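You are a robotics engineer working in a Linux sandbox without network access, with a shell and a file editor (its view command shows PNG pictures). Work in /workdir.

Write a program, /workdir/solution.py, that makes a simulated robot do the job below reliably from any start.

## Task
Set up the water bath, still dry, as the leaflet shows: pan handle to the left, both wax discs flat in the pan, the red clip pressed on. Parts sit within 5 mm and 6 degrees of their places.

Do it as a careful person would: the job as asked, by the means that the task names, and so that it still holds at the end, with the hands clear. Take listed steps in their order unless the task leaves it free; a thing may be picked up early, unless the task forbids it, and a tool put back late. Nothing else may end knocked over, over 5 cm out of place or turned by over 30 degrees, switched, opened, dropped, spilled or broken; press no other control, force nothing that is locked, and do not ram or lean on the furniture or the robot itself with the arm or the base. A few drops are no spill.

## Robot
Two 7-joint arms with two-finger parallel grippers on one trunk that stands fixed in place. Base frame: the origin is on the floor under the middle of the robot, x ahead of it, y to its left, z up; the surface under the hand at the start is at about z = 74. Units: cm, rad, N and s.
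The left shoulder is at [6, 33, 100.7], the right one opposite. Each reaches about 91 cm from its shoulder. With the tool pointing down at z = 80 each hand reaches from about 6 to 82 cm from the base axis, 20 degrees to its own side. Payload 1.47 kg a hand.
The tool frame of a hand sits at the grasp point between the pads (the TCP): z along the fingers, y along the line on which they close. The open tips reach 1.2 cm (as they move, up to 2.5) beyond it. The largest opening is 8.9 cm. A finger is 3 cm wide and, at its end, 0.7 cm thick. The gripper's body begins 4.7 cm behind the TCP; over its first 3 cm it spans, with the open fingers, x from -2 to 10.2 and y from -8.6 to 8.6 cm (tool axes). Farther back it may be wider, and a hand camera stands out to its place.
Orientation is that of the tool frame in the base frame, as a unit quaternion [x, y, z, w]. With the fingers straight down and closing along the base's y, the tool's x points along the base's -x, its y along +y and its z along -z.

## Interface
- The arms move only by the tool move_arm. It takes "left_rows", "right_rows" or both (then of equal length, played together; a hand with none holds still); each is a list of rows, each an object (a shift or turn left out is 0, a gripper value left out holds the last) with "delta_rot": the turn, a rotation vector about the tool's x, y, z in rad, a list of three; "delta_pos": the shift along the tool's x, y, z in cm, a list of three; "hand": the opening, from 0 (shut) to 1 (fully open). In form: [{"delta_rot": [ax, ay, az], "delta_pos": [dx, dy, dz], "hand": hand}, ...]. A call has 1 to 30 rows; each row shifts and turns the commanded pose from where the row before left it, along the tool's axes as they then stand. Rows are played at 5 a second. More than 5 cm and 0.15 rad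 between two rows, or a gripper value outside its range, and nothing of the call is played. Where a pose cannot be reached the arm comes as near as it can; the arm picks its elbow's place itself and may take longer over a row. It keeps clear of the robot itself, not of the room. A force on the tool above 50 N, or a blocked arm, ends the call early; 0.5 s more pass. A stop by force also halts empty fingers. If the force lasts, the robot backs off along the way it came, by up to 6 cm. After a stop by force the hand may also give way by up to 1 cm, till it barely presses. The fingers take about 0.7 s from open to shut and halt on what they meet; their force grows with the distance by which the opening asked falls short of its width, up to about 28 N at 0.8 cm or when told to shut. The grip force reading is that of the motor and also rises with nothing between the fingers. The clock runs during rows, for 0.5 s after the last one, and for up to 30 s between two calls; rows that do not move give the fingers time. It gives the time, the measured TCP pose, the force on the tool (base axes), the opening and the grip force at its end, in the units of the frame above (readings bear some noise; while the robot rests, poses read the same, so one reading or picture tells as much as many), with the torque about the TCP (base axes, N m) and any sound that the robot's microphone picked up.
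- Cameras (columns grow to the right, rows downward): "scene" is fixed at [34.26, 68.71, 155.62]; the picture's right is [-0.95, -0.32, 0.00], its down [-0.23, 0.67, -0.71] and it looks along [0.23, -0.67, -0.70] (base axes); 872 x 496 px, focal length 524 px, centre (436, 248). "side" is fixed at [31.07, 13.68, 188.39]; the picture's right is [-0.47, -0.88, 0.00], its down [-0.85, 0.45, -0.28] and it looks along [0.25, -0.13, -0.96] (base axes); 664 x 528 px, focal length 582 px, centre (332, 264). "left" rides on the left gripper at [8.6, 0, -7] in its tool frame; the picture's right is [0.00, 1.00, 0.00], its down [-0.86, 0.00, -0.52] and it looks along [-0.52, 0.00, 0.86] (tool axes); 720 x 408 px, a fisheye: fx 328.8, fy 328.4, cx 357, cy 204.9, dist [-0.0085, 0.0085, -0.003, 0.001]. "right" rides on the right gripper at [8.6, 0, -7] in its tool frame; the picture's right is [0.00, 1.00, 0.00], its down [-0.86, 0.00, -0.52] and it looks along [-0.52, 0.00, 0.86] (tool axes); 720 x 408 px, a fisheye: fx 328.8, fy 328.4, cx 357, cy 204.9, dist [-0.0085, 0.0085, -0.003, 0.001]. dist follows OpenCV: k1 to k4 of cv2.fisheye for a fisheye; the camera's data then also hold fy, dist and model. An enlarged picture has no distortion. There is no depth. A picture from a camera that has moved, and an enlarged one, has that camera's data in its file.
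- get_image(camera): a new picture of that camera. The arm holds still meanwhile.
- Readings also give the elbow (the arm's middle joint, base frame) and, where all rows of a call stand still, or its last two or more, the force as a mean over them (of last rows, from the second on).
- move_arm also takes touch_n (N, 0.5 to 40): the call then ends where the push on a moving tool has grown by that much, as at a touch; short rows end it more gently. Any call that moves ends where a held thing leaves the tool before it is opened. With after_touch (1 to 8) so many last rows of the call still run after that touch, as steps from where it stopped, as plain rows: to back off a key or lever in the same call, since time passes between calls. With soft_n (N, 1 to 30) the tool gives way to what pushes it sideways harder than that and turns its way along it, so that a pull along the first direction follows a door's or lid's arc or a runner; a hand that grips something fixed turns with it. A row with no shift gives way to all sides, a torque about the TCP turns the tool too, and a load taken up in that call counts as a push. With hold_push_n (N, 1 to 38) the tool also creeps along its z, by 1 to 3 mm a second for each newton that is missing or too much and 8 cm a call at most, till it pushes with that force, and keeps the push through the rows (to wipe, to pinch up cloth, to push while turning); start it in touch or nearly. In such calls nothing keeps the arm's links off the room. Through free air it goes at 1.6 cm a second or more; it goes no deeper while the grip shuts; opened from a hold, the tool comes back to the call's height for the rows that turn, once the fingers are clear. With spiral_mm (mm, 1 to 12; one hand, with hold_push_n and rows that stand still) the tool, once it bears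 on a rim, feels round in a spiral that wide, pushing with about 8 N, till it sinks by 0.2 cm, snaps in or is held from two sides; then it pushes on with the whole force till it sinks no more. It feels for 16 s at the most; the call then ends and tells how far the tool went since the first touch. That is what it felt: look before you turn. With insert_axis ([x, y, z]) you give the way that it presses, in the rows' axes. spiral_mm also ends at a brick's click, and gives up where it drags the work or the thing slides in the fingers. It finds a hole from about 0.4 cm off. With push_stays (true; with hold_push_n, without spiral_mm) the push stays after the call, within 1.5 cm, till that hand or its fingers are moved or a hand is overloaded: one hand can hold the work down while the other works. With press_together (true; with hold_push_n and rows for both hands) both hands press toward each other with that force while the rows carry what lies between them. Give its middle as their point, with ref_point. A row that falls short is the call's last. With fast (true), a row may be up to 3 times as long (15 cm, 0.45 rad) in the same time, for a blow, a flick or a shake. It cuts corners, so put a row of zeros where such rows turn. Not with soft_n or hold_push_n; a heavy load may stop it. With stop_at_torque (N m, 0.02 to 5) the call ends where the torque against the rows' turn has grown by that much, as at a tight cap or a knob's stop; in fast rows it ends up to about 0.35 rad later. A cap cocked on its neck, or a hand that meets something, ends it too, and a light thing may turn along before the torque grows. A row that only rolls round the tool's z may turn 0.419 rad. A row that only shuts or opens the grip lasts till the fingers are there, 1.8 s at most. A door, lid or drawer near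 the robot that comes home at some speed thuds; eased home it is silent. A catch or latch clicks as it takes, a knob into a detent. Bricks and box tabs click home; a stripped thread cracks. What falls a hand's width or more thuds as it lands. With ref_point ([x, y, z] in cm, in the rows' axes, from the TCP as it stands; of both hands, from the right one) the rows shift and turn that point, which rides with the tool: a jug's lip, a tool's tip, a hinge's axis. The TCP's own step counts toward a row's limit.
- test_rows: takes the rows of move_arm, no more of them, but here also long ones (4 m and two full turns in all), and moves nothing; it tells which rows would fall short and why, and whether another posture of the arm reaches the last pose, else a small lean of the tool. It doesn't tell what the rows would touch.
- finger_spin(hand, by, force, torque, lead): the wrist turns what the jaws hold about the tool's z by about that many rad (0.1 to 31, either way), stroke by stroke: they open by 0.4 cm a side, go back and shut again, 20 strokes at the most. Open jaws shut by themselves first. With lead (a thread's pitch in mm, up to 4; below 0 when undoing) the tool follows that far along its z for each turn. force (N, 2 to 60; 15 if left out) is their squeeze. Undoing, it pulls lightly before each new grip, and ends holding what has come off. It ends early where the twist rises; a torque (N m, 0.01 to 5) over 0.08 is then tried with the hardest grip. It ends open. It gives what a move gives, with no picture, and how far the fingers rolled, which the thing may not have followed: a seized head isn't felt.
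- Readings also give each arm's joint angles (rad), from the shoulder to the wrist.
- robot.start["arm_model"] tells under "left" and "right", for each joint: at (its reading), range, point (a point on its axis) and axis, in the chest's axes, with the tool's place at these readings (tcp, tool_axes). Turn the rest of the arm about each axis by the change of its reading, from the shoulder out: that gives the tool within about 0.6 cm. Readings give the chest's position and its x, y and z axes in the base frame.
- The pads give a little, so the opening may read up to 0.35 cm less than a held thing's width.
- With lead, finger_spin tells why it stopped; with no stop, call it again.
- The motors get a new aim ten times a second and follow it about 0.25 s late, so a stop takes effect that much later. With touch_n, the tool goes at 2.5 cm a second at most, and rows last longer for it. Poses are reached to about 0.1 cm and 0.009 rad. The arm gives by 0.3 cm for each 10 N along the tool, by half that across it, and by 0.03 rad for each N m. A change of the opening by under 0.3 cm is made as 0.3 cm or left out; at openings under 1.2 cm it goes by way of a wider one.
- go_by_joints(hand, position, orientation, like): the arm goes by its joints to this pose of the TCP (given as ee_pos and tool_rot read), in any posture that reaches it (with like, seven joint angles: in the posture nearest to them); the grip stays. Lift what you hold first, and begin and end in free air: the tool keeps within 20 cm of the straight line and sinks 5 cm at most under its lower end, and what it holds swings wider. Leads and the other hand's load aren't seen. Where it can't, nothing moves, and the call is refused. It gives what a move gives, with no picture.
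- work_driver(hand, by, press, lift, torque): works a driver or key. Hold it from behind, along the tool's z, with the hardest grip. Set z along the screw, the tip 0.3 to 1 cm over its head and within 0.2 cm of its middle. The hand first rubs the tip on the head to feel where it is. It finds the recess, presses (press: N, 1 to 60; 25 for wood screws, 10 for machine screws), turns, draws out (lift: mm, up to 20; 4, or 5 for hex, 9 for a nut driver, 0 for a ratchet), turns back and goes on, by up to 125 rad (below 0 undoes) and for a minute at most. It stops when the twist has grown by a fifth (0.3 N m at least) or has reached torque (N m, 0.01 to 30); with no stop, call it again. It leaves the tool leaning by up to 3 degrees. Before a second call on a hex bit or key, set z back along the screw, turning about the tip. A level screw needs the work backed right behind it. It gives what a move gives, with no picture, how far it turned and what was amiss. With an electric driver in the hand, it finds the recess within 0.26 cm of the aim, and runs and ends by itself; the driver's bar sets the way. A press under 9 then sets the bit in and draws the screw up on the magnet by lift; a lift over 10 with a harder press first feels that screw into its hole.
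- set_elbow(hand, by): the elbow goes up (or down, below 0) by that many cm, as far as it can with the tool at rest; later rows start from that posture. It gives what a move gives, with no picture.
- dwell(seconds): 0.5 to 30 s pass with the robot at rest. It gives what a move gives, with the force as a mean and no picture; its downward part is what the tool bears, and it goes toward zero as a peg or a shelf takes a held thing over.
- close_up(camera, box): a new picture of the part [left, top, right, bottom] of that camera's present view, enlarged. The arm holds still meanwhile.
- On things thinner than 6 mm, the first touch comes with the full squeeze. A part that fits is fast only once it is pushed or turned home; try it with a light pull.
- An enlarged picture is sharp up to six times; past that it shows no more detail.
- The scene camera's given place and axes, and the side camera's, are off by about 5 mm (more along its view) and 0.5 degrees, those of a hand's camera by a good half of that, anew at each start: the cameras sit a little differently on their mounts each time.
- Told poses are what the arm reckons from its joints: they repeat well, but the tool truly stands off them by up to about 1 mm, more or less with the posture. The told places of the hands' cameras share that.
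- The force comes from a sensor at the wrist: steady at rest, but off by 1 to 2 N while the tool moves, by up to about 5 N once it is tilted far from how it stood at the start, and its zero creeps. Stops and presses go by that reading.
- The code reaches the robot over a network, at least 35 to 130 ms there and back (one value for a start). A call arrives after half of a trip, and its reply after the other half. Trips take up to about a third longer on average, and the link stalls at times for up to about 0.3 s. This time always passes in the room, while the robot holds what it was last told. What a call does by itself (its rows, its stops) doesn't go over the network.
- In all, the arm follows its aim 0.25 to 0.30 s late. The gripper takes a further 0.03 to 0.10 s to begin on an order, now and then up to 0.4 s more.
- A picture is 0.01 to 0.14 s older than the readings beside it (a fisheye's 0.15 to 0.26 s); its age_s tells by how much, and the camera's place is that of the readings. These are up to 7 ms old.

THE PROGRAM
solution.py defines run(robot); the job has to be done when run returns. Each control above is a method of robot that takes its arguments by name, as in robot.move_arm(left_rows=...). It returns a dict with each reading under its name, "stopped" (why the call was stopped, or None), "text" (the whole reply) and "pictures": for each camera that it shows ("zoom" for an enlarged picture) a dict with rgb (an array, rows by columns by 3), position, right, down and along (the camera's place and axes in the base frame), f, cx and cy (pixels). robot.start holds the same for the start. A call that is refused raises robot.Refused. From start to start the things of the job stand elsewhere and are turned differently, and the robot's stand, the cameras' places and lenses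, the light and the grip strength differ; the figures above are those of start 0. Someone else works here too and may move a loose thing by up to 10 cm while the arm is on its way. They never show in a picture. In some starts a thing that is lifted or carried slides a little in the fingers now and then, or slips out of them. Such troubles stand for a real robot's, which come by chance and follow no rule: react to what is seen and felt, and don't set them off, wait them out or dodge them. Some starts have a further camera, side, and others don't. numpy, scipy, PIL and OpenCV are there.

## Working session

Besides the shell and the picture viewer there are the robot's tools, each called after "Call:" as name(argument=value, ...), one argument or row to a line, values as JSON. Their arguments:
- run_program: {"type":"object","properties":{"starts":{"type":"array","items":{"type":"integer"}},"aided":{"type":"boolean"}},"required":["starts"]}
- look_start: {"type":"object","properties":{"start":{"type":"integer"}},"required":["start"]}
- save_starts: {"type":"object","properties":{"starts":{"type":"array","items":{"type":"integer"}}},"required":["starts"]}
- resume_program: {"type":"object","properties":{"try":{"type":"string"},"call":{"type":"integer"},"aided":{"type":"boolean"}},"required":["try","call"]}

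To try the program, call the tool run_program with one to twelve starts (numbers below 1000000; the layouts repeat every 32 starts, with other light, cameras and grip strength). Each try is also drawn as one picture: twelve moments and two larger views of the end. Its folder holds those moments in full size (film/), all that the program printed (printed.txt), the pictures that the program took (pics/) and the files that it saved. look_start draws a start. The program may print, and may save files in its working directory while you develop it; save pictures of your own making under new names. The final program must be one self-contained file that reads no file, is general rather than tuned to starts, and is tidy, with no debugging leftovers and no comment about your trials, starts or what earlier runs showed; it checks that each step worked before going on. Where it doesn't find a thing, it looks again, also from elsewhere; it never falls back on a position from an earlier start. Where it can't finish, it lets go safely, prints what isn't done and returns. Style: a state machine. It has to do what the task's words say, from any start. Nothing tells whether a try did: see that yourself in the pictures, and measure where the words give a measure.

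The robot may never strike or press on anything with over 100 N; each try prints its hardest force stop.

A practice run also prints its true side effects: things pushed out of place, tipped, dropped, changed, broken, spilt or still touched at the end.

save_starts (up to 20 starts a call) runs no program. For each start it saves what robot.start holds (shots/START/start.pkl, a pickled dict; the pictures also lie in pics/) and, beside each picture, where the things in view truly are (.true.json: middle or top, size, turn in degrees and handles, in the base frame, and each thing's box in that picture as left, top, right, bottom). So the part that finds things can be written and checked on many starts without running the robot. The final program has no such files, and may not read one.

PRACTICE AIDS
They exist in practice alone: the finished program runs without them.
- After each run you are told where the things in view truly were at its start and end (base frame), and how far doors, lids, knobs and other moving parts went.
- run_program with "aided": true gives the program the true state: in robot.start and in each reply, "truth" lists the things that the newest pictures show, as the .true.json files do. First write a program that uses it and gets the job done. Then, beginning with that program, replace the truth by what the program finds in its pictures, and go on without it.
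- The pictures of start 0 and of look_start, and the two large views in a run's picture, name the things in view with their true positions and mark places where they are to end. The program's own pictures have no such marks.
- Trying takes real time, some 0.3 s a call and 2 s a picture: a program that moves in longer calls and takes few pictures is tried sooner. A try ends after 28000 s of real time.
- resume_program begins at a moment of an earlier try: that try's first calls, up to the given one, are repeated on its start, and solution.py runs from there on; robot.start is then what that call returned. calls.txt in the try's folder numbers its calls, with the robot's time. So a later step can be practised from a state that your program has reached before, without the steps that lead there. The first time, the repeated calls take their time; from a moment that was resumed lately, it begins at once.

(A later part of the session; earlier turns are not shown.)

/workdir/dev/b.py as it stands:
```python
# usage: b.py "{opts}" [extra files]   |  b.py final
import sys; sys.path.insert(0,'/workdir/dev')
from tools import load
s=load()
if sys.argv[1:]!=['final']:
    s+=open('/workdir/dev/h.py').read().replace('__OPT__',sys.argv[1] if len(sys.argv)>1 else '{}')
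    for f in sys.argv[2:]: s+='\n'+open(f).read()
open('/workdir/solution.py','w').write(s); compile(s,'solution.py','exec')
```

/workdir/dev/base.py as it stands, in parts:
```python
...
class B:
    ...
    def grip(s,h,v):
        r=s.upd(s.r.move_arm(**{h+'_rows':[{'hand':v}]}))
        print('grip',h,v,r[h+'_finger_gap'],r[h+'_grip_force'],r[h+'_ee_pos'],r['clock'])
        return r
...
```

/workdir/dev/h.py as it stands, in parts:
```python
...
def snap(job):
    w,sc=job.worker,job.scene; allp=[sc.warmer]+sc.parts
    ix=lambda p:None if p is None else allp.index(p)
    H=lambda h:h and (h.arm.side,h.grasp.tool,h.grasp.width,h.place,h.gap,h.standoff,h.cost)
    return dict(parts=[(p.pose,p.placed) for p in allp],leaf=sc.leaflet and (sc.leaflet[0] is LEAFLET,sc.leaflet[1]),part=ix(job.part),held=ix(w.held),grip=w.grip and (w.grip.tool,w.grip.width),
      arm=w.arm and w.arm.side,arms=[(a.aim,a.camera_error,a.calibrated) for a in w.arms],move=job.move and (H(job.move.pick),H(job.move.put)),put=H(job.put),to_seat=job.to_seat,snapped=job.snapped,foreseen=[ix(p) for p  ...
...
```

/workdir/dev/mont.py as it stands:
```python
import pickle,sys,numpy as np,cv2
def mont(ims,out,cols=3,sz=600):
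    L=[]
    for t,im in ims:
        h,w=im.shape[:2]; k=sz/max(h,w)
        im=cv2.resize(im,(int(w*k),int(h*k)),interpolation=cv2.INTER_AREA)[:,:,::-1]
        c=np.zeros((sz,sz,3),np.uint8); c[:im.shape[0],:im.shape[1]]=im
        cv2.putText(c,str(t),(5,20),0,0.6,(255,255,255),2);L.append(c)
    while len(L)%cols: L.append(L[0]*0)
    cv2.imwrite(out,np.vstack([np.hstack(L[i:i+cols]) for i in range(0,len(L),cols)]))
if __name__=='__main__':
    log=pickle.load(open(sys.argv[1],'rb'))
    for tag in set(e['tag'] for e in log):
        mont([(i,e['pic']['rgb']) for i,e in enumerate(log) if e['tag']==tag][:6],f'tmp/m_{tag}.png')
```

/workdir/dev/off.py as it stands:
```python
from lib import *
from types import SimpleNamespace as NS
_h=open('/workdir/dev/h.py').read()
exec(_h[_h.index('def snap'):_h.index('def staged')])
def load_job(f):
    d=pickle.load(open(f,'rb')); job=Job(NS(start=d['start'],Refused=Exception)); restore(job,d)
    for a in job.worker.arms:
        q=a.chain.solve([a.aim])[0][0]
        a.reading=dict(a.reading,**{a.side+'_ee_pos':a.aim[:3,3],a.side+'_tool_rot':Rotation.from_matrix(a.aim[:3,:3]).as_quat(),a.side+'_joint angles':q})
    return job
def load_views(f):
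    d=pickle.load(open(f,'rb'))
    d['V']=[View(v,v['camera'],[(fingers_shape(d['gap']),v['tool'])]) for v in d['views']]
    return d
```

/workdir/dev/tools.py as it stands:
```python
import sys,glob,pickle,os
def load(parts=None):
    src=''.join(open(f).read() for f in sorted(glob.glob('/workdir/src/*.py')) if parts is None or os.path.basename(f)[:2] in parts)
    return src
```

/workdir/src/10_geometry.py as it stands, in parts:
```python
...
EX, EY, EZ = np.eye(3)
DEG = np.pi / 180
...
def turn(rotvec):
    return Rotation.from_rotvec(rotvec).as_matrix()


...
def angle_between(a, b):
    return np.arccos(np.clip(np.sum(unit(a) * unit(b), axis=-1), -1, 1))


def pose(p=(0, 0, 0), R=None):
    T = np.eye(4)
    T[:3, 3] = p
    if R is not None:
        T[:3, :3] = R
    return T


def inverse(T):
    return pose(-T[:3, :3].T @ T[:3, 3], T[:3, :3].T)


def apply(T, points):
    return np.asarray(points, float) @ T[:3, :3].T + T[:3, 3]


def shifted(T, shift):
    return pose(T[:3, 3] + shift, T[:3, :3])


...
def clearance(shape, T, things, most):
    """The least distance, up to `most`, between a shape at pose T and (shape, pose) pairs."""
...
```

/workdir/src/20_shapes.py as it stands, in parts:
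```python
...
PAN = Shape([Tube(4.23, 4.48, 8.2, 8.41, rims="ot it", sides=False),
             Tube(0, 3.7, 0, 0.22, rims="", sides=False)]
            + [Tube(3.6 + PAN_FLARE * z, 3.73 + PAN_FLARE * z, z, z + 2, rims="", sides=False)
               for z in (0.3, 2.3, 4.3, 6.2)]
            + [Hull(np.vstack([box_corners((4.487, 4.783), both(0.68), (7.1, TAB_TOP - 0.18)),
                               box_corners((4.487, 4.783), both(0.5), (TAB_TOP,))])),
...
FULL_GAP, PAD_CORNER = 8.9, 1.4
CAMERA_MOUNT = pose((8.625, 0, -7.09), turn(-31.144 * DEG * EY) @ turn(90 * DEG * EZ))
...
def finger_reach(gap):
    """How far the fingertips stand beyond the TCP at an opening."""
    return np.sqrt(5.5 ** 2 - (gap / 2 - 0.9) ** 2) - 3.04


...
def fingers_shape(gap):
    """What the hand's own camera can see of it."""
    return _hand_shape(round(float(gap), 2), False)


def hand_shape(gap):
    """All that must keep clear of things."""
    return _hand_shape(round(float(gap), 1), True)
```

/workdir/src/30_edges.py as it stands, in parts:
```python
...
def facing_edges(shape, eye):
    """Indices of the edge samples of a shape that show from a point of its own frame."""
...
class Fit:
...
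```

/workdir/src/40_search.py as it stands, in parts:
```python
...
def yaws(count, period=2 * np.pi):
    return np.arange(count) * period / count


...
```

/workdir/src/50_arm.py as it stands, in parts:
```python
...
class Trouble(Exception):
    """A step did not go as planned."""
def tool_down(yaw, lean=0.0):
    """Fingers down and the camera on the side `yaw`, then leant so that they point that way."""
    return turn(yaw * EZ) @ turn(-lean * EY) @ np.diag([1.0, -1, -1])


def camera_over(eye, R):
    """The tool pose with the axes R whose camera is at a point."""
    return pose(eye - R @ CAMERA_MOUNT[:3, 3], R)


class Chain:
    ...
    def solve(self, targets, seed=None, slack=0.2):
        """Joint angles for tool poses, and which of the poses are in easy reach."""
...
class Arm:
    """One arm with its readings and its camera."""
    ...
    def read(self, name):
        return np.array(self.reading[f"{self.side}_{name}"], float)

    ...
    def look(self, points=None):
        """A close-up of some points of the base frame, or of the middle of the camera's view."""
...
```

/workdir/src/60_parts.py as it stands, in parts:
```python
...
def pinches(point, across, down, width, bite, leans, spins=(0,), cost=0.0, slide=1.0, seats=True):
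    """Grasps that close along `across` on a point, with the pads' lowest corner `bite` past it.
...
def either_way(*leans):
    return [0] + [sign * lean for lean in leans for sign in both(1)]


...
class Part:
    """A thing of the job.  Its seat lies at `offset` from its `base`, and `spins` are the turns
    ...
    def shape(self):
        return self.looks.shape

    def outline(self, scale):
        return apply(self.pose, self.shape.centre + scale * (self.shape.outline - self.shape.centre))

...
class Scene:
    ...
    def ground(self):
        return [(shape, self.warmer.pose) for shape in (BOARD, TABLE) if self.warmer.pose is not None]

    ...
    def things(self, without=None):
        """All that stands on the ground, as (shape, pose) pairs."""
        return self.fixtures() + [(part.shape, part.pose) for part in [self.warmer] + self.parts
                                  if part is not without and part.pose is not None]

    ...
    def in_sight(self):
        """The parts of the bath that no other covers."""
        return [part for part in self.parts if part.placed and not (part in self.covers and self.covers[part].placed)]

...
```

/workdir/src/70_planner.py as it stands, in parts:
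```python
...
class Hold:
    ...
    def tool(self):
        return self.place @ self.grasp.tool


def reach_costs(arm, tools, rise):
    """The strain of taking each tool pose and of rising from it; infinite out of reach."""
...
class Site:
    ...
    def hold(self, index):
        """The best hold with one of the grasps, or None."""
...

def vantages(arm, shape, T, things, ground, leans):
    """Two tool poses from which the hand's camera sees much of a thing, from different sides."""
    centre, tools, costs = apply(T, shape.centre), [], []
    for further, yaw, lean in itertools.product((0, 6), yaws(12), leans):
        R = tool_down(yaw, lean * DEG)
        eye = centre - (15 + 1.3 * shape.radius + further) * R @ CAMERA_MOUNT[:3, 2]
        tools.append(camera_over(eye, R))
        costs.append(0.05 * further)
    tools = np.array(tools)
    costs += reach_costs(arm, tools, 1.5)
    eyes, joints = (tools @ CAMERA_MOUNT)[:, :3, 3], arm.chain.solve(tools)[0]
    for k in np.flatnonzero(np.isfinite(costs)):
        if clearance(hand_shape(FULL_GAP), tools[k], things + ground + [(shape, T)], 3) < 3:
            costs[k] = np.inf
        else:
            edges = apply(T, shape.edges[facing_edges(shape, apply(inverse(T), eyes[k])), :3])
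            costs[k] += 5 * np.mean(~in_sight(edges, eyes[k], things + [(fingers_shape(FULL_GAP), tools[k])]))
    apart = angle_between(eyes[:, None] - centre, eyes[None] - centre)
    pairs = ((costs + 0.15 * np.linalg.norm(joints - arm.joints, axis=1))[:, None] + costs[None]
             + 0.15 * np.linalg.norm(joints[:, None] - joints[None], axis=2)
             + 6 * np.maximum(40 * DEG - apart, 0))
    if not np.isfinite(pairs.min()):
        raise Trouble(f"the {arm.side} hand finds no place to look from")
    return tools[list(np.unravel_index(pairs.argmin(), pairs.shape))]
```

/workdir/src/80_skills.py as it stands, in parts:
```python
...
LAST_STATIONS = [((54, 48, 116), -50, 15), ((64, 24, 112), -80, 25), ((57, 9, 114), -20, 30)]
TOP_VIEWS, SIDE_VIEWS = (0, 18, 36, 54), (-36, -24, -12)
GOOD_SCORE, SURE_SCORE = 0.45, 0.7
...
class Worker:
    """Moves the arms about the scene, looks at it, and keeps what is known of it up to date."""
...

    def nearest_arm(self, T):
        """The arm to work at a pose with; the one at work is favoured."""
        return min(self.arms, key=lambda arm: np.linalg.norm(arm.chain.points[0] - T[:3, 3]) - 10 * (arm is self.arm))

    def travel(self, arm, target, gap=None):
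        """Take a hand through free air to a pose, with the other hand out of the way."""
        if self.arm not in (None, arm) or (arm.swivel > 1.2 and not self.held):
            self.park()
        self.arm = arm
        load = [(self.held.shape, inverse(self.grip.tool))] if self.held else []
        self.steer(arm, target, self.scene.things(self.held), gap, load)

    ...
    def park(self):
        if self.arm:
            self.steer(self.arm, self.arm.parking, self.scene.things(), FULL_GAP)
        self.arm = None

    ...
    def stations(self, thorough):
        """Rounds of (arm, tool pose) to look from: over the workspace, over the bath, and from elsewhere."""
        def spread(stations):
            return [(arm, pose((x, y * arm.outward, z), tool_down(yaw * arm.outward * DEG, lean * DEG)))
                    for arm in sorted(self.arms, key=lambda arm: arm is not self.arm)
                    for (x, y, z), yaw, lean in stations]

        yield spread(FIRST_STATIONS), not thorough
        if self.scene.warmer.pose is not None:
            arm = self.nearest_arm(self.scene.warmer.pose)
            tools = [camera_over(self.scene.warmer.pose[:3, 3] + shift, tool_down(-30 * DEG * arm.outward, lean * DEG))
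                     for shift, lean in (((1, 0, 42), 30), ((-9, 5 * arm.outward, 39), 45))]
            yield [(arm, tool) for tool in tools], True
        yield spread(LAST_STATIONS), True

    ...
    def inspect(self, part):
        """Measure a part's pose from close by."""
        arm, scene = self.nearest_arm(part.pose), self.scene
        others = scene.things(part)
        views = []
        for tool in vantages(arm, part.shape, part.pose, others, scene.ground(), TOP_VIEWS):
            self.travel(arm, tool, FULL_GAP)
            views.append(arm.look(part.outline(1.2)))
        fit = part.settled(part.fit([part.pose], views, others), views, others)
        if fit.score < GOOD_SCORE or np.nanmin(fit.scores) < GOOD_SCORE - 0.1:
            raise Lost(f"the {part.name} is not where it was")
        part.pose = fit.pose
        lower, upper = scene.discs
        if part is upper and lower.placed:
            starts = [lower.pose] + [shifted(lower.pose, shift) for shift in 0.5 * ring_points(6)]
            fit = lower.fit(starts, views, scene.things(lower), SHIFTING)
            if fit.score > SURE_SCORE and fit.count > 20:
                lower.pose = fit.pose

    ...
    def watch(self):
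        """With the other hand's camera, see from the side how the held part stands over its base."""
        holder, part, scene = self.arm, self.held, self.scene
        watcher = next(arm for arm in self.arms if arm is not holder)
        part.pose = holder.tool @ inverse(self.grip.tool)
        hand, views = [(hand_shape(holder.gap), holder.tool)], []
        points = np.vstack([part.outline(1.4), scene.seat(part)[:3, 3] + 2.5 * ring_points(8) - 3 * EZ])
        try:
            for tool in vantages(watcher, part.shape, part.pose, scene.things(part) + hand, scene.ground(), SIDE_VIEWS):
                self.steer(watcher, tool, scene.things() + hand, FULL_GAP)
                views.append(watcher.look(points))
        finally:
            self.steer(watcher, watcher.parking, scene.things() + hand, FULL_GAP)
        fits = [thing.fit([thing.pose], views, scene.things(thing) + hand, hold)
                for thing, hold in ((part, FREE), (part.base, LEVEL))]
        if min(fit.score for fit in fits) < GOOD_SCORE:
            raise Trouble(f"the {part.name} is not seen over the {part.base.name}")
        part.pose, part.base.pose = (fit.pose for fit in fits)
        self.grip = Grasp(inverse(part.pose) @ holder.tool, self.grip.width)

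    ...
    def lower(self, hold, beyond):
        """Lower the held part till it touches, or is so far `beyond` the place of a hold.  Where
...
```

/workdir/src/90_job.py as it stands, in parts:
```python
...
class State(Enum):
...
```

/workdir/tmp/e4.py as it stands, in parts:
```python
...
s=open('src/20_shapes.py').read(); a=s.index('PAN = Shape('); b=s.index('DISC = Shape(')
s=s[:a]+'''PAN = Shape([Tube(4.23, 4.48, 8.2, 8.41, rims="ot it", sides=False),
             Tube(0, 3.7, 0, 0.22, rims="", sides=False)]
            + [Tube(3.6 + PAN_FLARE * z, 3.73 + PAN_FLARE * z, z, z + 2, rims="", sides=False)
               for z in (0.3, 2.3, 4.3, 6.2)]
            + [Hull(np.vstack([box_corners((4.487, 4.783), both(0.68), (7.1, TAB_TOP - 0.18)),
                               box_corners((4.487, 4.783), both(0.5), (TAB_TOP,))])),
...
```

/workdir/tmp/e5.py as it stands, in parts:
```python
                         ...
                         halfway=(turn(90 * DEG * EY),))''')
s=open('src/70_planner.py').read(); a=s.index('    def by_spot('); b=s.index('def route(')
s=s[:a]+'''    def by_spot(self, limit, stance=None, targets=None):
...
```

View /workdir/runs/038_start6/v235_insp_therm.jpg

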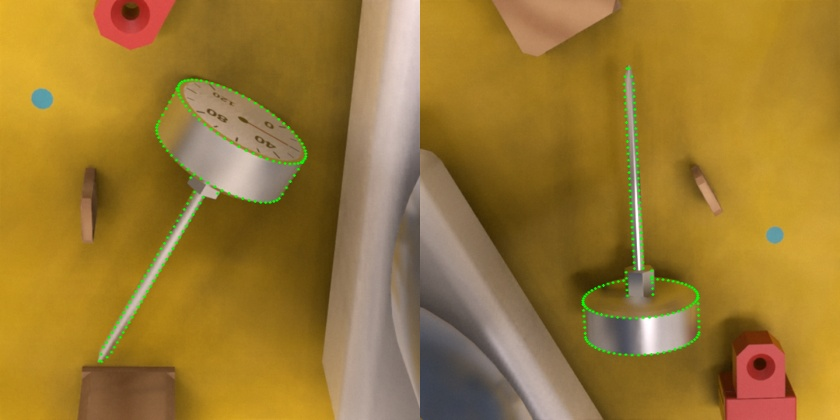

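```bash
cd /workdir; cat > tmp/e6.py <<'E'
import sys,re; sys.path.insert(0,'dev'); from ed import sub
sub('60','''                      + pinches((0, 0, -3.0), EY, -EX, 0.28, 1.1, either_way(20, 45), yaws(24), 1.5, 0, seats=False)
                      + pinches((0, 0, -5.5), EY, -EX, 0.28, 1.1, (45, 60), yaws(24), 2.0, 0, seats=False))''',
'''                      + [grasp for z, bite, cost in ((-3.0, 1.1, 1.5), (-3.0, 0.6, 2.0), (-5.5, 0.6, 2.5))
                         for grasp in pinches((0, 0, z), EY, -EX, 0.28, bite + 0.3 * abs(0), either_way(20, 45),
                                              yaws(24), cost, 0, seats=False)]
                      + pinches((0, 0, 0.61), EZ, -EX, 1.22, -0.65, [0], yaws(24), 3.0, seats=False))''')
E
python3 - <<'E'
import json,glob,sys
sys.path.insert(0,'/workdir/dev')
from lib import *
for k in range(12):
    tr={}
    for f in glob.glob(f'/workdir/shots/{k}/pics/*.true.json'):
        j=json.load(open(f))
        for t in (j if isinstance(j,list) else j.get('things',[])): tr[(t['name'],tuple(t.get('centre',t.get('middle'))))]=t
    if k==0: print(list(tr.values())[0])
    w=[c for (n,c) in tr if 'warmer' in n][0]; cx,cy=w[0]+.6,w[1]
    print(k,(round(cx,1),cy),*[f"{n.split()[-1][:5]}({-(c[1]-cy):.0f},{c[0]-cx:.0f})" for (n,c) in sorted(tr) if 'warmer' not in n and 'board' not in n])
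E
```

```text
{'name': 'enamel pot', 'centre': [67.9, 28.0, 78.3], 'size': [14.5, 17.6, 6.0], 'yaw': 167.0, 'tilt': 0, 'foot_top_z': [75.3, 81.3], 'box': [417, 233, 516, 318]}
0 (63.0, -7.0) therm(14,-9) pot(-35,5) pan(33,-10) colla(34,8) clip(16,-0) trive(-36,-12) disc(-18,-14) disc(-17,-1)
1 (63.0, 8.0) therm(-10,11) pot(-34,10) pan(25,-10) colla(35,10) clip(18,12) trive(-34,-11) disc(-17,-7) disc(-14,0)
2 (68.0, 8.0) therm(-19,6) pot(-34,5) pan(30,-13) colla(34,9) clip(13,-3) trive(-33,-14) disc(-2,-17) disc(-15,-8)
3 (63.0, 3.0) therm(3,-14) pot(-34,13) pan(28,-14) colla(37,6) clip(11,-8) trive(-38,-13) disc(-14,-11) disc(-14,9)
4 (63.0, 3.0) therm(4,14) pot(-28,6) pan(25,-10) colla(33,8) clip(14,-3) trive(-38,-10) disc(-17,-17) disc(-14,2)
5 (63.0, 3.0) therm(-14,0) pot(-37,11) pan(25,-10) colla(34,6) clip(12,-8) trive(-26,-16) disc(-12,-12) disc(-14,9)Traceback (most recent call last):
  File "<stdin>", line 10, in <module>
IndexError: list index out of range
```

```bash
cd /workdir; nproc; free -g | head -2; sed -i 's/bite + 0.3 \* abs(0)/bite/' tmp/e6.py; python3 tmp/e6.py; cat > dev/sim.py <<'E'
# planner-only simulation on synthetic layouts:  sim.py first last
import os; os.environ['OMP_NUM_THREADS']=os.environ['OPENBLAS_NUM_THREADS']='1'
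import sys,time,glob,traceback; sys.path.insert(0,'/workdir/dev')
from off import *
import lib
cv2.setNumThreads(1)
BASES=[sorted(glob.glob(d+'/s*_CHOOSE.pkl'))[0] for d in ['runs/030_start0','runs/030_start3','runs/036_start1','runs/036_start2','runs/036_start4','runs/036_start6','runs/036_start7','runs/036_start8']]
def setr(a,T,gap=None):
    q=a.chain.solve([T],[a.joints])[0][0]; q[2]*=0.5
    a.reading=dict(a.reading,**{a.side+'_ee_pos':T[:3,3],a.side+'_tool_rot':Rotation.from_matrix(T[:3,:3]).as_quat(),a.side+'_joint angles':q}); a.aim=T
    if gap is not None: a.reading[a.side+'_finger_gap']=gap
def move(a,targets,step=0,turn_step=0,gap=None,**o):
    for T in targets: setr(a,T,gap)
Arm.move=move; Arm.set_gap=lambda a,g:setr(a,a.aim,g); Arm.squeeze=lambda a,w:(setr(a,a.aim,w),True)[1]
Arm.rest=Arm.raise_elbow=lambda a:None
def gbj(a,T): setr(a,T); a.reading[a.side+'_joint angles']=a.chain.solve([T])[0][0]
Arm.go_by_joints=gbj; Arm.look=lambda a,p=None:None
Part.fit=lambda s,starts,*a,**k:Fit(starts[0],1.0,100,[1.0]); Part.settled=lambda s,f,*a:f
Worker.glance=lambda s,p:0.0
def mg(s): s.held.pose=s.arm.tool@inverse(s.grip.tool)
Worker.measure_grip=mg; Worker.push_home=lambda s:True; Worker.survey=lambda s,thorough:None
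def ft(s,target,way,slow=.8):
    if s.held:
        T=target@inverse(s.grip.tool); target=shifted(target,(s.scene.board_level-apply(T,s.held.shape.outline)[:,2].min())*EZ)
    s.arm.move([target]); return slow>1
Worker.feel_towards=ft
def low(s,hold,beyond): s.arm.move([shifted(hold.tool,max(-beyond,0)*EZ)])
Worker.lower=low
def layout(seed,tight=0.6):
    rng=np.random.default_rng(seed); job=load_job(BASES[seed%len(BASES)]); sc=job.scene; W=sc.warmer.pose
    small=[sc.thermometer,sc.clip,*sc.discs]
    for p in small: p.pose=None
    for p in [sc.pot,sc.trivet,sc.collar,sc.pan]+small:
        old=p.pose
        while True:
            R=turn(rng.uniform(0,7)*EZ)@p.looks.stances[0]
            if p in small: a=rng.uniform(0,2*np.pi); c=rng.uniform(13.5,21)*np.array([np.cos(a),np.sin(a),0])
            else: c=apply(inverse(W)@old,p.shape.centre)*[1,1,0]+rng.uniform(-3,3,3)*[1,1,0]
            T=W@pose(c-R@p.shape.centre*[1,1,0]-(p.shape.outline@R[2]).min()*EZ,R)
            if -17<c[1]<14.5 and clearance(p.shape,T,sc.things(p),2)>(tight if p in small else 1.5): p.pose=T; break
    return job
def one(seed):
    job=layout(seed); sc=job.scene; W=inverse(sc.warmer.pose); log=[]; t=time.time(); state=State.CHOOSE; first={p:apply(W@p.pose,p.shape.centre) for p in sc.parts}
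    job.robot=NS(Refused=ZeroDivisionError)
    while state not in(State.END,State.FINISH):
        try:
            new=getattr(job,state.name.lower())()
            if state is State.PLAN and new is State.PICK and (not job.to_seat or job.move.cost>3): log.append(f"{'' if job.to_seat else 'via '}{job.part.name[:5]}:{job.move.cost:.1f}")
            state=new
        except Trouble as e:
            log.append(f'!! {state.name} {job.part.name} {e} @{first[job.part][:2].round(1)}'); pickle.dump(dict(snap(job),state=state.name,start=job.worker.arms[0].robot.start),open(f'tmp/sim{seed}.pkl','wb')); break
        except Exception: log.append(traceback.format_exc()[-400:]); break
    else: job.worker.park()
    return f'{seed} {time.time()-t:.0f}s '+' '.join(log)
if __name__=='__main__':
    from multiprocessing import Pool
    seeds=range(int(sys.argv[1]),int(sys.argv[2])) if len(sys.argv)==3 else [int(x) for x in sys.argv[1].split(',')]
    with Pool(os.cpu_count(),maxtasksperchild=1) as P:
        for l in P.imap_unordered(one,seeds): print(l,flush=True)
E
timeout 560 python3 dev/sim.py 0 16
```

```text
2
               total        used        free      shared  buff/cache   available
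Mem:               3           0           3           0           0           3
0 10s !! CHECK upper wax disc the right hand finds no place to look from @[-15.7  12.7]
1 26s via therm:1.8
2 24s via therm:0.3 !! ALIGN clip the right hand finds no place to look from @[-9.8 14.3]
4 21s 
3 41s via therm:0.4 via pan:0.4
6 17s via clip:0.0 !! ALIGN clip the left hand finds no place to look from @[-19.2   0.3]
5 44s via lower:0.2 via pan:0.4
7 27s via lower:1.1 via therm:0.0 !! ALIGN clip the left hand finds no place to look from @[-11.9 -12.6]
8 25s via clip:1.6
9 22s via therm:0.0 !! ALIGN clip the left hand finds no place to look from @[20.  -1.7]
10 32s via therm:1.7
11 34s via lower:0.0 via clip:0.2 via therm:0.0
12 23s via therm:0.1 !! ALIGN clip the left hand finds no place to look from @[-11.9 -16.2]
13 18s !! ALIGN clip the right hand finds no place to look from @[-16.6  -5.7]
14 24s 
15 34s via upper:1.0 via therm:0.0
```

```bash
cd /workdir; cat > tmp/e7.py <<'E'
import sys,re; sys.path.insert(0,'dev'); from ed import sub
s=open('src/70_planner.py').read(); a=s.index('def vantages(')
s=s[:a]+'''def vantages(arm, shape, T, things, ground, leans, room):
    """Two tool poses, with some `room` about the hand, from which its camera sees much of a
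    thing from different sides; or none."""
    centre, tools, costs = apply(T, shape.centre), [], []
    for further, yaw, lean in itertools.product((0, 6, 14), yaws(12), leans):
        R = tool_down(yaw, lean * DEG)
        eye = centre - (15 + 1.3 * shape.radius + further) * R @ CAMERA_MOUNT[:3, 2]
        tools.append(camera_over(eye, R))
        costs.append(0.06 * further)
    tools = np.array(tools)
    costs += reach_costs(arm, tools, 1.5)
    eyes, joints = (tools @ CAMERA_MOUNT)[:, :3, 3], arm.chain.solve(tools)[0]
    for k in np.flatnonzero(np.isfinite(costs)):
        if clearance(hand_shape(FULL_GAP), tools[k], things + ground + [(shape, T)], room) < room:
            costs[k] = np.inf
        else:
            edges = apply(T, shape.edges[facing_edges(shape, apply(inverse(T), eyes[k])), :3])
            costs[k] += 5 * np.mean(~in_sight(edges, eyes[k], things + [(fingers_shape(FULL_GAP), tools[k])]))
    apart = angle_between(eyes[:, None] - centre, eyes[None] - centre)
    pairs = ((costs + 0.15 * np.linalg.norm(joints - arm.joints, axis=1))[:, None] + costs[None]
             + 0.15 * np.linalg.norm(joints[:, None] - joints[None], axis=2)
             + 6 * np.maximum(40 * DEG - apart, 0))
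    return [tools[k] for k in np.unravel_index(pairs.argmin(), pairs.shape) if np.isfinite(pairs.min())]
'''
open('src/70_planner.py','w').write(s)
sub('80','''    def nearest_arm(self, T):
        """The arm to work at a pose with; the one at work is favoured."""
        return min(self.arms, key=lambda arm: np.linalg.norm(arm.chain.points[0] - T[:3, 3]) - 10 * (arm is self.arm))
''','''    def arms_for(self, T):
        """The arms, the better one to work at a pose with first; the one at work is favoured."""
        return sorted(self.arms, key=lambda arm: np.linalg.norm(arm.chain.points[0] - T[:3, 3]) - 8 * (arm is self.arm))
''')
sub('80','arm = self.nearest_arm(self.scene.warmer.pose)','arm = self.arms_for(self.scene.warmer.pose)[0]')
sub('80','''        arm, scene = self.nearest_arm(part.pose), self.scene
        others = scene.things(part)
        views = []
        for tool in vantages(arm, part.shape, part.pose, others, scene.ground(), TOP_VIEWS):
            self.travel(arm, tool, FULL_GAP)
            views.append(arm.look(part.outline(1.2)))
''','''        scene, views = self.scene, []
        others = scene.things(part)
        for arm in self.arms_for(part.pose):
            for tool in [] if views else vantages(arm, part.shape, part.pose, others, scene.ground(), TOP_VIEWS, 3):
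                self.travel(arm, tool, FULL_GAP)
                views.append(arm.look(part.outline(1.2)))
        if not views:
            raise Trouble(f"no hand can look at the {part.name} from close by")
''')
sub('80','''        try:
            for tool in vantages(watcher, part.shape, part.pose, scene.things(part) + hand, scene.ground(), SIDE_VIEWS):
''','''        tools = vantages(watcher, part.shape, part.pose, scene.things(part) + hand, scene.ground(), SIDE_VIEWS, 5)
        if not tools:
            raise Trouble(f"the {watcher.side} hand cannot look at the {part.name}")
        try:
            for tool in tools:
''')
sub('80','(-36, -24, -12)','(-36, -24, -12, 0)')
E
python3 tmp/e7.py; cat > tmp/p14.py <<'E'
import sys,time,glob; sys.path.insert(0,'dev')
from off import *
for k in (2,6,7,9,12,13):
    job=load_job(f'tmp/sim{k}.pkl'); w=job.worker; sc=job.scene; h=w.arm; part=w.held; wa=[a for a in w.arms if a is not h][0]
    hand=[(hand_shape(2.36),h.aim)]
    t=vantages(wa,part.shape,part.pose,sc.things(part)+hand,sc.ground(),SIDE_VIEWS,5)
    print(k,h.side,h.aim[:3,3].round(0),'dir',h.aim[:3,2].round(2),'cam',(h.aim@CAMERA_MOUNT)[:3,3].round(0),[((T@CAMERA_MOUNT)[:3,3]-part.pose[:3,3]).round(0) for T in t])
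E
python3 tmp/p14.py
```

```text
2 left [63.  3. 98.] dir [ 0.   -0.34 -0.94] cam [ 63.  -3. 108.] [array([-26.,  15.,  14.]), array([ -0., -29.,  14.])]
6 right [63. -7. 98.] dir [ 0. -0. -1.] cam [ 63.   2. 105.] [array([-0., 29., 14.]), array([-15.,  26.,  14.])]
7 right [63. -1. 98.] dir [ 0.    0.17 -0.98] cam [ 63.   6. 107.] [array([-0., 26., 19.]), array([-15.,  26.,  14.])]
9 right [63. -1. 98.] dir [ 0.    0.17 -0.98] cam [ 63.   6. 107.] [array([-0., 29., 14.]), array([-13.,  23.,  19.])]
12 right [63. -1. 98.] dir [-0.    0.17 -0.98] cam [ 63.   6. 107.] [array([ 0., 29., 14.]), array([-13.,  23.,  19.])]
13 left [68.  8. 98.] dir [-0. -0. -1.] cam [ 68.  17. 105.] [array([ -0., -29.,  14.]), array([-29.,  -0.,  14.])]
```

```bash
cd /workdir; cat > tmp/e8.py <<'E'
import sys,re; sys.path.insert(0,'dev'); from ed import sub
sub('70','''def vantages(arm, shape, T, things, ground, leans, room):
    """Two tool poses, with some `room` about the hand, from which its camera sees much of a
    thing from different sides; or none."""''','''def vantages(arm, shape, T, things, ground, attitudes, room):
    """Two tool poses, with some `room` about the hand, from which its camera sees much of a
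    thing from different sides; or none.  `attitudes` are the outward yaws and the leans to try."""''')
sub('70','''itertools.product((0, 6, 14), yaws(12), leans):
        R = tool_down(yaw, lean * DEG)''','''itertools.product((0, 6, 14), *attitudes):
        R = tool_down(yaw * arm.outward * DEG, lean * DEG)''')
sub('80','''TOP_VIEWS, SIDE_VIEWS = (0, 18, 36, 54), (-36, -24, -12, 0)''','''TOP_VIEWS = range(0, 360, 30), (0, 18, 36, 54)
SIDE_VIEWS = range(30, 151, 15), (-36, -24, -12, 0)''')
E
python3 tmp/e8.py; python3 tmp/p14.py; timeout 570 python3 dev/sim.py 0 32 | sort -n
```

```text
2 left [63.  3. 98.] dir [ 0.   -0.34 -0.94] cam [ 63.  -3. 108.] [array([ -0., -29.,  14.]), array([ -7., -25.,  19.])]
6 right [63. -7. 98.] dir [ 0. -0. -1.] cam [ 63.   2. 105.] [array([-0., 29., 14.]), array([-15.,  26.,  14.])]
7 right [63. -1. 98.] dir [ 0.    0.17 -0.98] cam [ 63.   6. 107.] [array([-0., 29., 14.]), array([-21.,  21.,  14.])]
9 right [63. -1. 98.] dir [ 0.    0.17 -0.98] cam [ 63.   6. 107.] [array([-0., 29., 14.]), array([-21.,  21.,  14.])]
12 right [63. -1. 98.] dir [-0.    0.17 -0.98] cam [ 63.   6. 107.] [array([ 0., 29., 14.]), array([-21.,  21.,  14.])]
13 left [68.  8. 98.] dir [-0. -0. -1.] cam [ 68.  17. 105.] [array([ -0., -29.,  14.]), array([-15., -26.,  14.])]
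0 22s 
1 28s via therm:1.8
2 35s via therm:0.3
3 46s via therm:0.4 via pan:0.4
4 24s 
5 48s via lower:0.2 via pan:0.4
6 27s via clip:0.0
7 36s via lower:1.1 via therm:0.0
8 28s via clip:1.6
9 31s via therm:0.0
10 36s via therm:1.7
11 41s via lower:0.0 via clip:0.2 via therm:0.0
12 35s via therm:0.1
13 29s 
14 28s 
15 40s via upper:1.0 via therm:0.0
16 33s via therm:0.3
17 27s 
18 25s 
19 43s via clip:1.7 via pan:0.4
20 36s via clip:3.1 via therm:0.3
21 35s via clip:0.0 via therm:2.2 pan:3.1
22 32s via therm:1.8
23 27s 
24 23s 
25 27s 
26 27s 
27 35s via lower:1.6
28 39s via therm:1.7
29 34s via upper:1.2
30 40s via lower:1.0 via upper:0.0
31 31s via therm:0.0
```

```bash
cd /workdir; grep -v -e CHOOSE -e REVIEW runs/038_start6/dev.txt | cut -c1-170 | sed -n '/PICK lower/,/PICK clip/p' | grep -v -e PLAN -e plan | head -60; cat > tmp/p15.py <<'E'
import sys,time,glob; sys.path.insert(0,'dev')
from off import *
job=load_job('runs/038_start6/s369_NUDGE.pkl'); sc=job.scene; lo,up=sc.discs; up.pose=None
print((inverse(sc.pan.pose)@lo.pose)[:3,3])
for off in (0,.5,.9):
  print(off,[round(float(clearance(hand_shape(0),sc.pan.pose@pose((off*np.cos(a),off*np.sin(a),1.95+finger_reach(0)),tool_down(y*DEG)),[(PAN,sc.pan.pose)],3)),2) for y in (0,90) for a in (0,1.57)])
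E
python3 tmp/p15.py
```

```text
#308 t628 w237 cpu57 PICK lower wax disc
  #311 glance lower wax disc 0.79 [0.79] 127 d [-0.02  0.01 -0.    0.    0.   -0.  ] at [53.88 19.16 75.34] tilt 0.0 hd -0.0
  #318 measure_grip lower wax disc 0.8 [0.8] 111 d [ 0.15 -0.   -0.16 -0.28 -0.37  0.02] at [53.84 19.61 82.75] tilt 0.7 hd 0.2
#318 t643 w249 cpu57 CARRY lower wax disc
  #322 measure_grip lower wax disc 0.85 [0.85] 111 d [-0.01 -0.    0.01 -0.    0.    0.  ] at [67.72 12.98 93.77] tilt 0.3 hd 134.9
  #324 glance pan 0.67 [0.67] 285 d [ 0.02 -0.02 -0.    0.   -0.   -0.  ] at [67.84 13.07 83.12] tilt 0.0 hd -91.0
#325 t660 w267 cpu58 PLACE lower wax disc
#328 t668 w273 cpu58 CHECK lower wax disc
  #334 inspect lower wax disc 0.88 [0.93 0.82] 244 d [ 0.65 -0.65 -0.04 -0.09  0.17  0.  ] at [68.45 12.4  83.44] tilt 0.0 hd 134.8
  err [ 0.63  0.59 -0.04] [0.86 0.  ]
#334 t679 w281 cpu59 CHECK upper wax disc
  #341 inspect upper wax disc 0.72 [0.69 0.76] 257 d [-0.01 -0.05  0.03  0.    0.    0.  ] at [67.02 33.05 75.29] tilt 0.0 hd -45.0
#341 t692 w289 cpu60 PICK upper wax disc
  #344 glance upper wax disc 0.86 [0.86] 128 d [ 0.01 -0.03 -0.    0.   -0.   -0.  ] at [67.03 33.02 75.29] tilt 0.0 hd -45.0
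  #351 measure_grip upper wax disc 0.79 [0.79] 109 d [ 0.05  0.01 -0.1   0.21 -0.17 -0.01] at [67.19 33.46 82.73] tilt 0.4 hd -44.9
#351 t708 w303 cpu61 CARRY upper wax disc
  #356 measure_grip upper wax disc 0.85 [0.85] 109 d [-0.    0.    0.   -0.02 -0.1   0.  ] at [67.69 13.03 93.79] tilt 0.4 hd 119.6
  #358 glance pan 0.68 [0.68] 258 d [ 0.02 -0.03 -0.    0.   -0.   -0.  ] at [67.86 13.04 83.12] tilt 0.0 hd -91.0
#359 t724 w320 cpu62 PLACE upper wax disc
#362 t732 w327 cpu62 CHECK upper wax disc
  #369 inspect upper wax disc 0.78 [0.8  0.75] 246 d [ 0.53 -0.29  0.08  0.    0.22  0.  ] at [68.46 12.68 85.15] tilt 0.0 hd 119.6
  err [0.34 0.58 0.08] [0.68 0.  ]
#369 t741 w335 cpu63 NUDGE upper wax disc
   #372 move_arm stop: stopped in row 7 (left hand): touch [] [-0.2 -0.6  0.5]
#376 t757 w352 cpu63 CHECK upper wax disc
  #383 inspect upper wax disc 0.84 [0.89 0.79] 247 d [ 0.02 -0.01 -0.   -0.   -0.   -0.  ] at [68.51 12.39 85.15] tilt 0.0 hd 119.6
  err [0.63 0.63 0.07] [0.9 0. ]
#383 t765 w359 cpu64 NUDGE upper wax disc
   #386 move_arm stop: stopped in row 8 (left hand): touch [] [ 0.2 -0.4  1. ]
#390 t783 w379 cpu65 CHECK upper wax disc
  #397 inspect upper wax disc 0.83 [0.82 0.84] 229 d [-0.08  0.1   0.   -0.    0.   -0.  ] at [67.8  13.17 85.15] tilt 0.0 hd 119.6
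  err [-0.14 -0.08  0.08] [0.18 0.  ]
#397 t790 w386 cpu66 CHECK clip
  #405 inspect pan 0.79 [0.76 0.82] 1006 d [-0.03  0.04 -0.02 -0.    0.    0.02] at [67.83 13.08 83.11] tilt 0.0 hd -91.0
  #411 inspect clip 0.78 [0.76 0.82] 411 d [ 0.04 -0.11  0.04  0.    0.   -0.13] at [62.76  0.11 75.3 ] tilt 0.0 hd 152.1
#411 t816 w404 cpu68 PICK clip
[0.63  0.634 0.312]
0 [-0.68, -0.68, -0.7, -0.7]
0.5 [-0.52, -0.7, -1.06, -0.56]
0.9 [-0.69, -0.7, -1.16, -0.56]
```

```bash
cd /workdir; python3 dev/b.py "{'set':{'MOST_TROUBLES':7}}"
```

```text
(no output)
```

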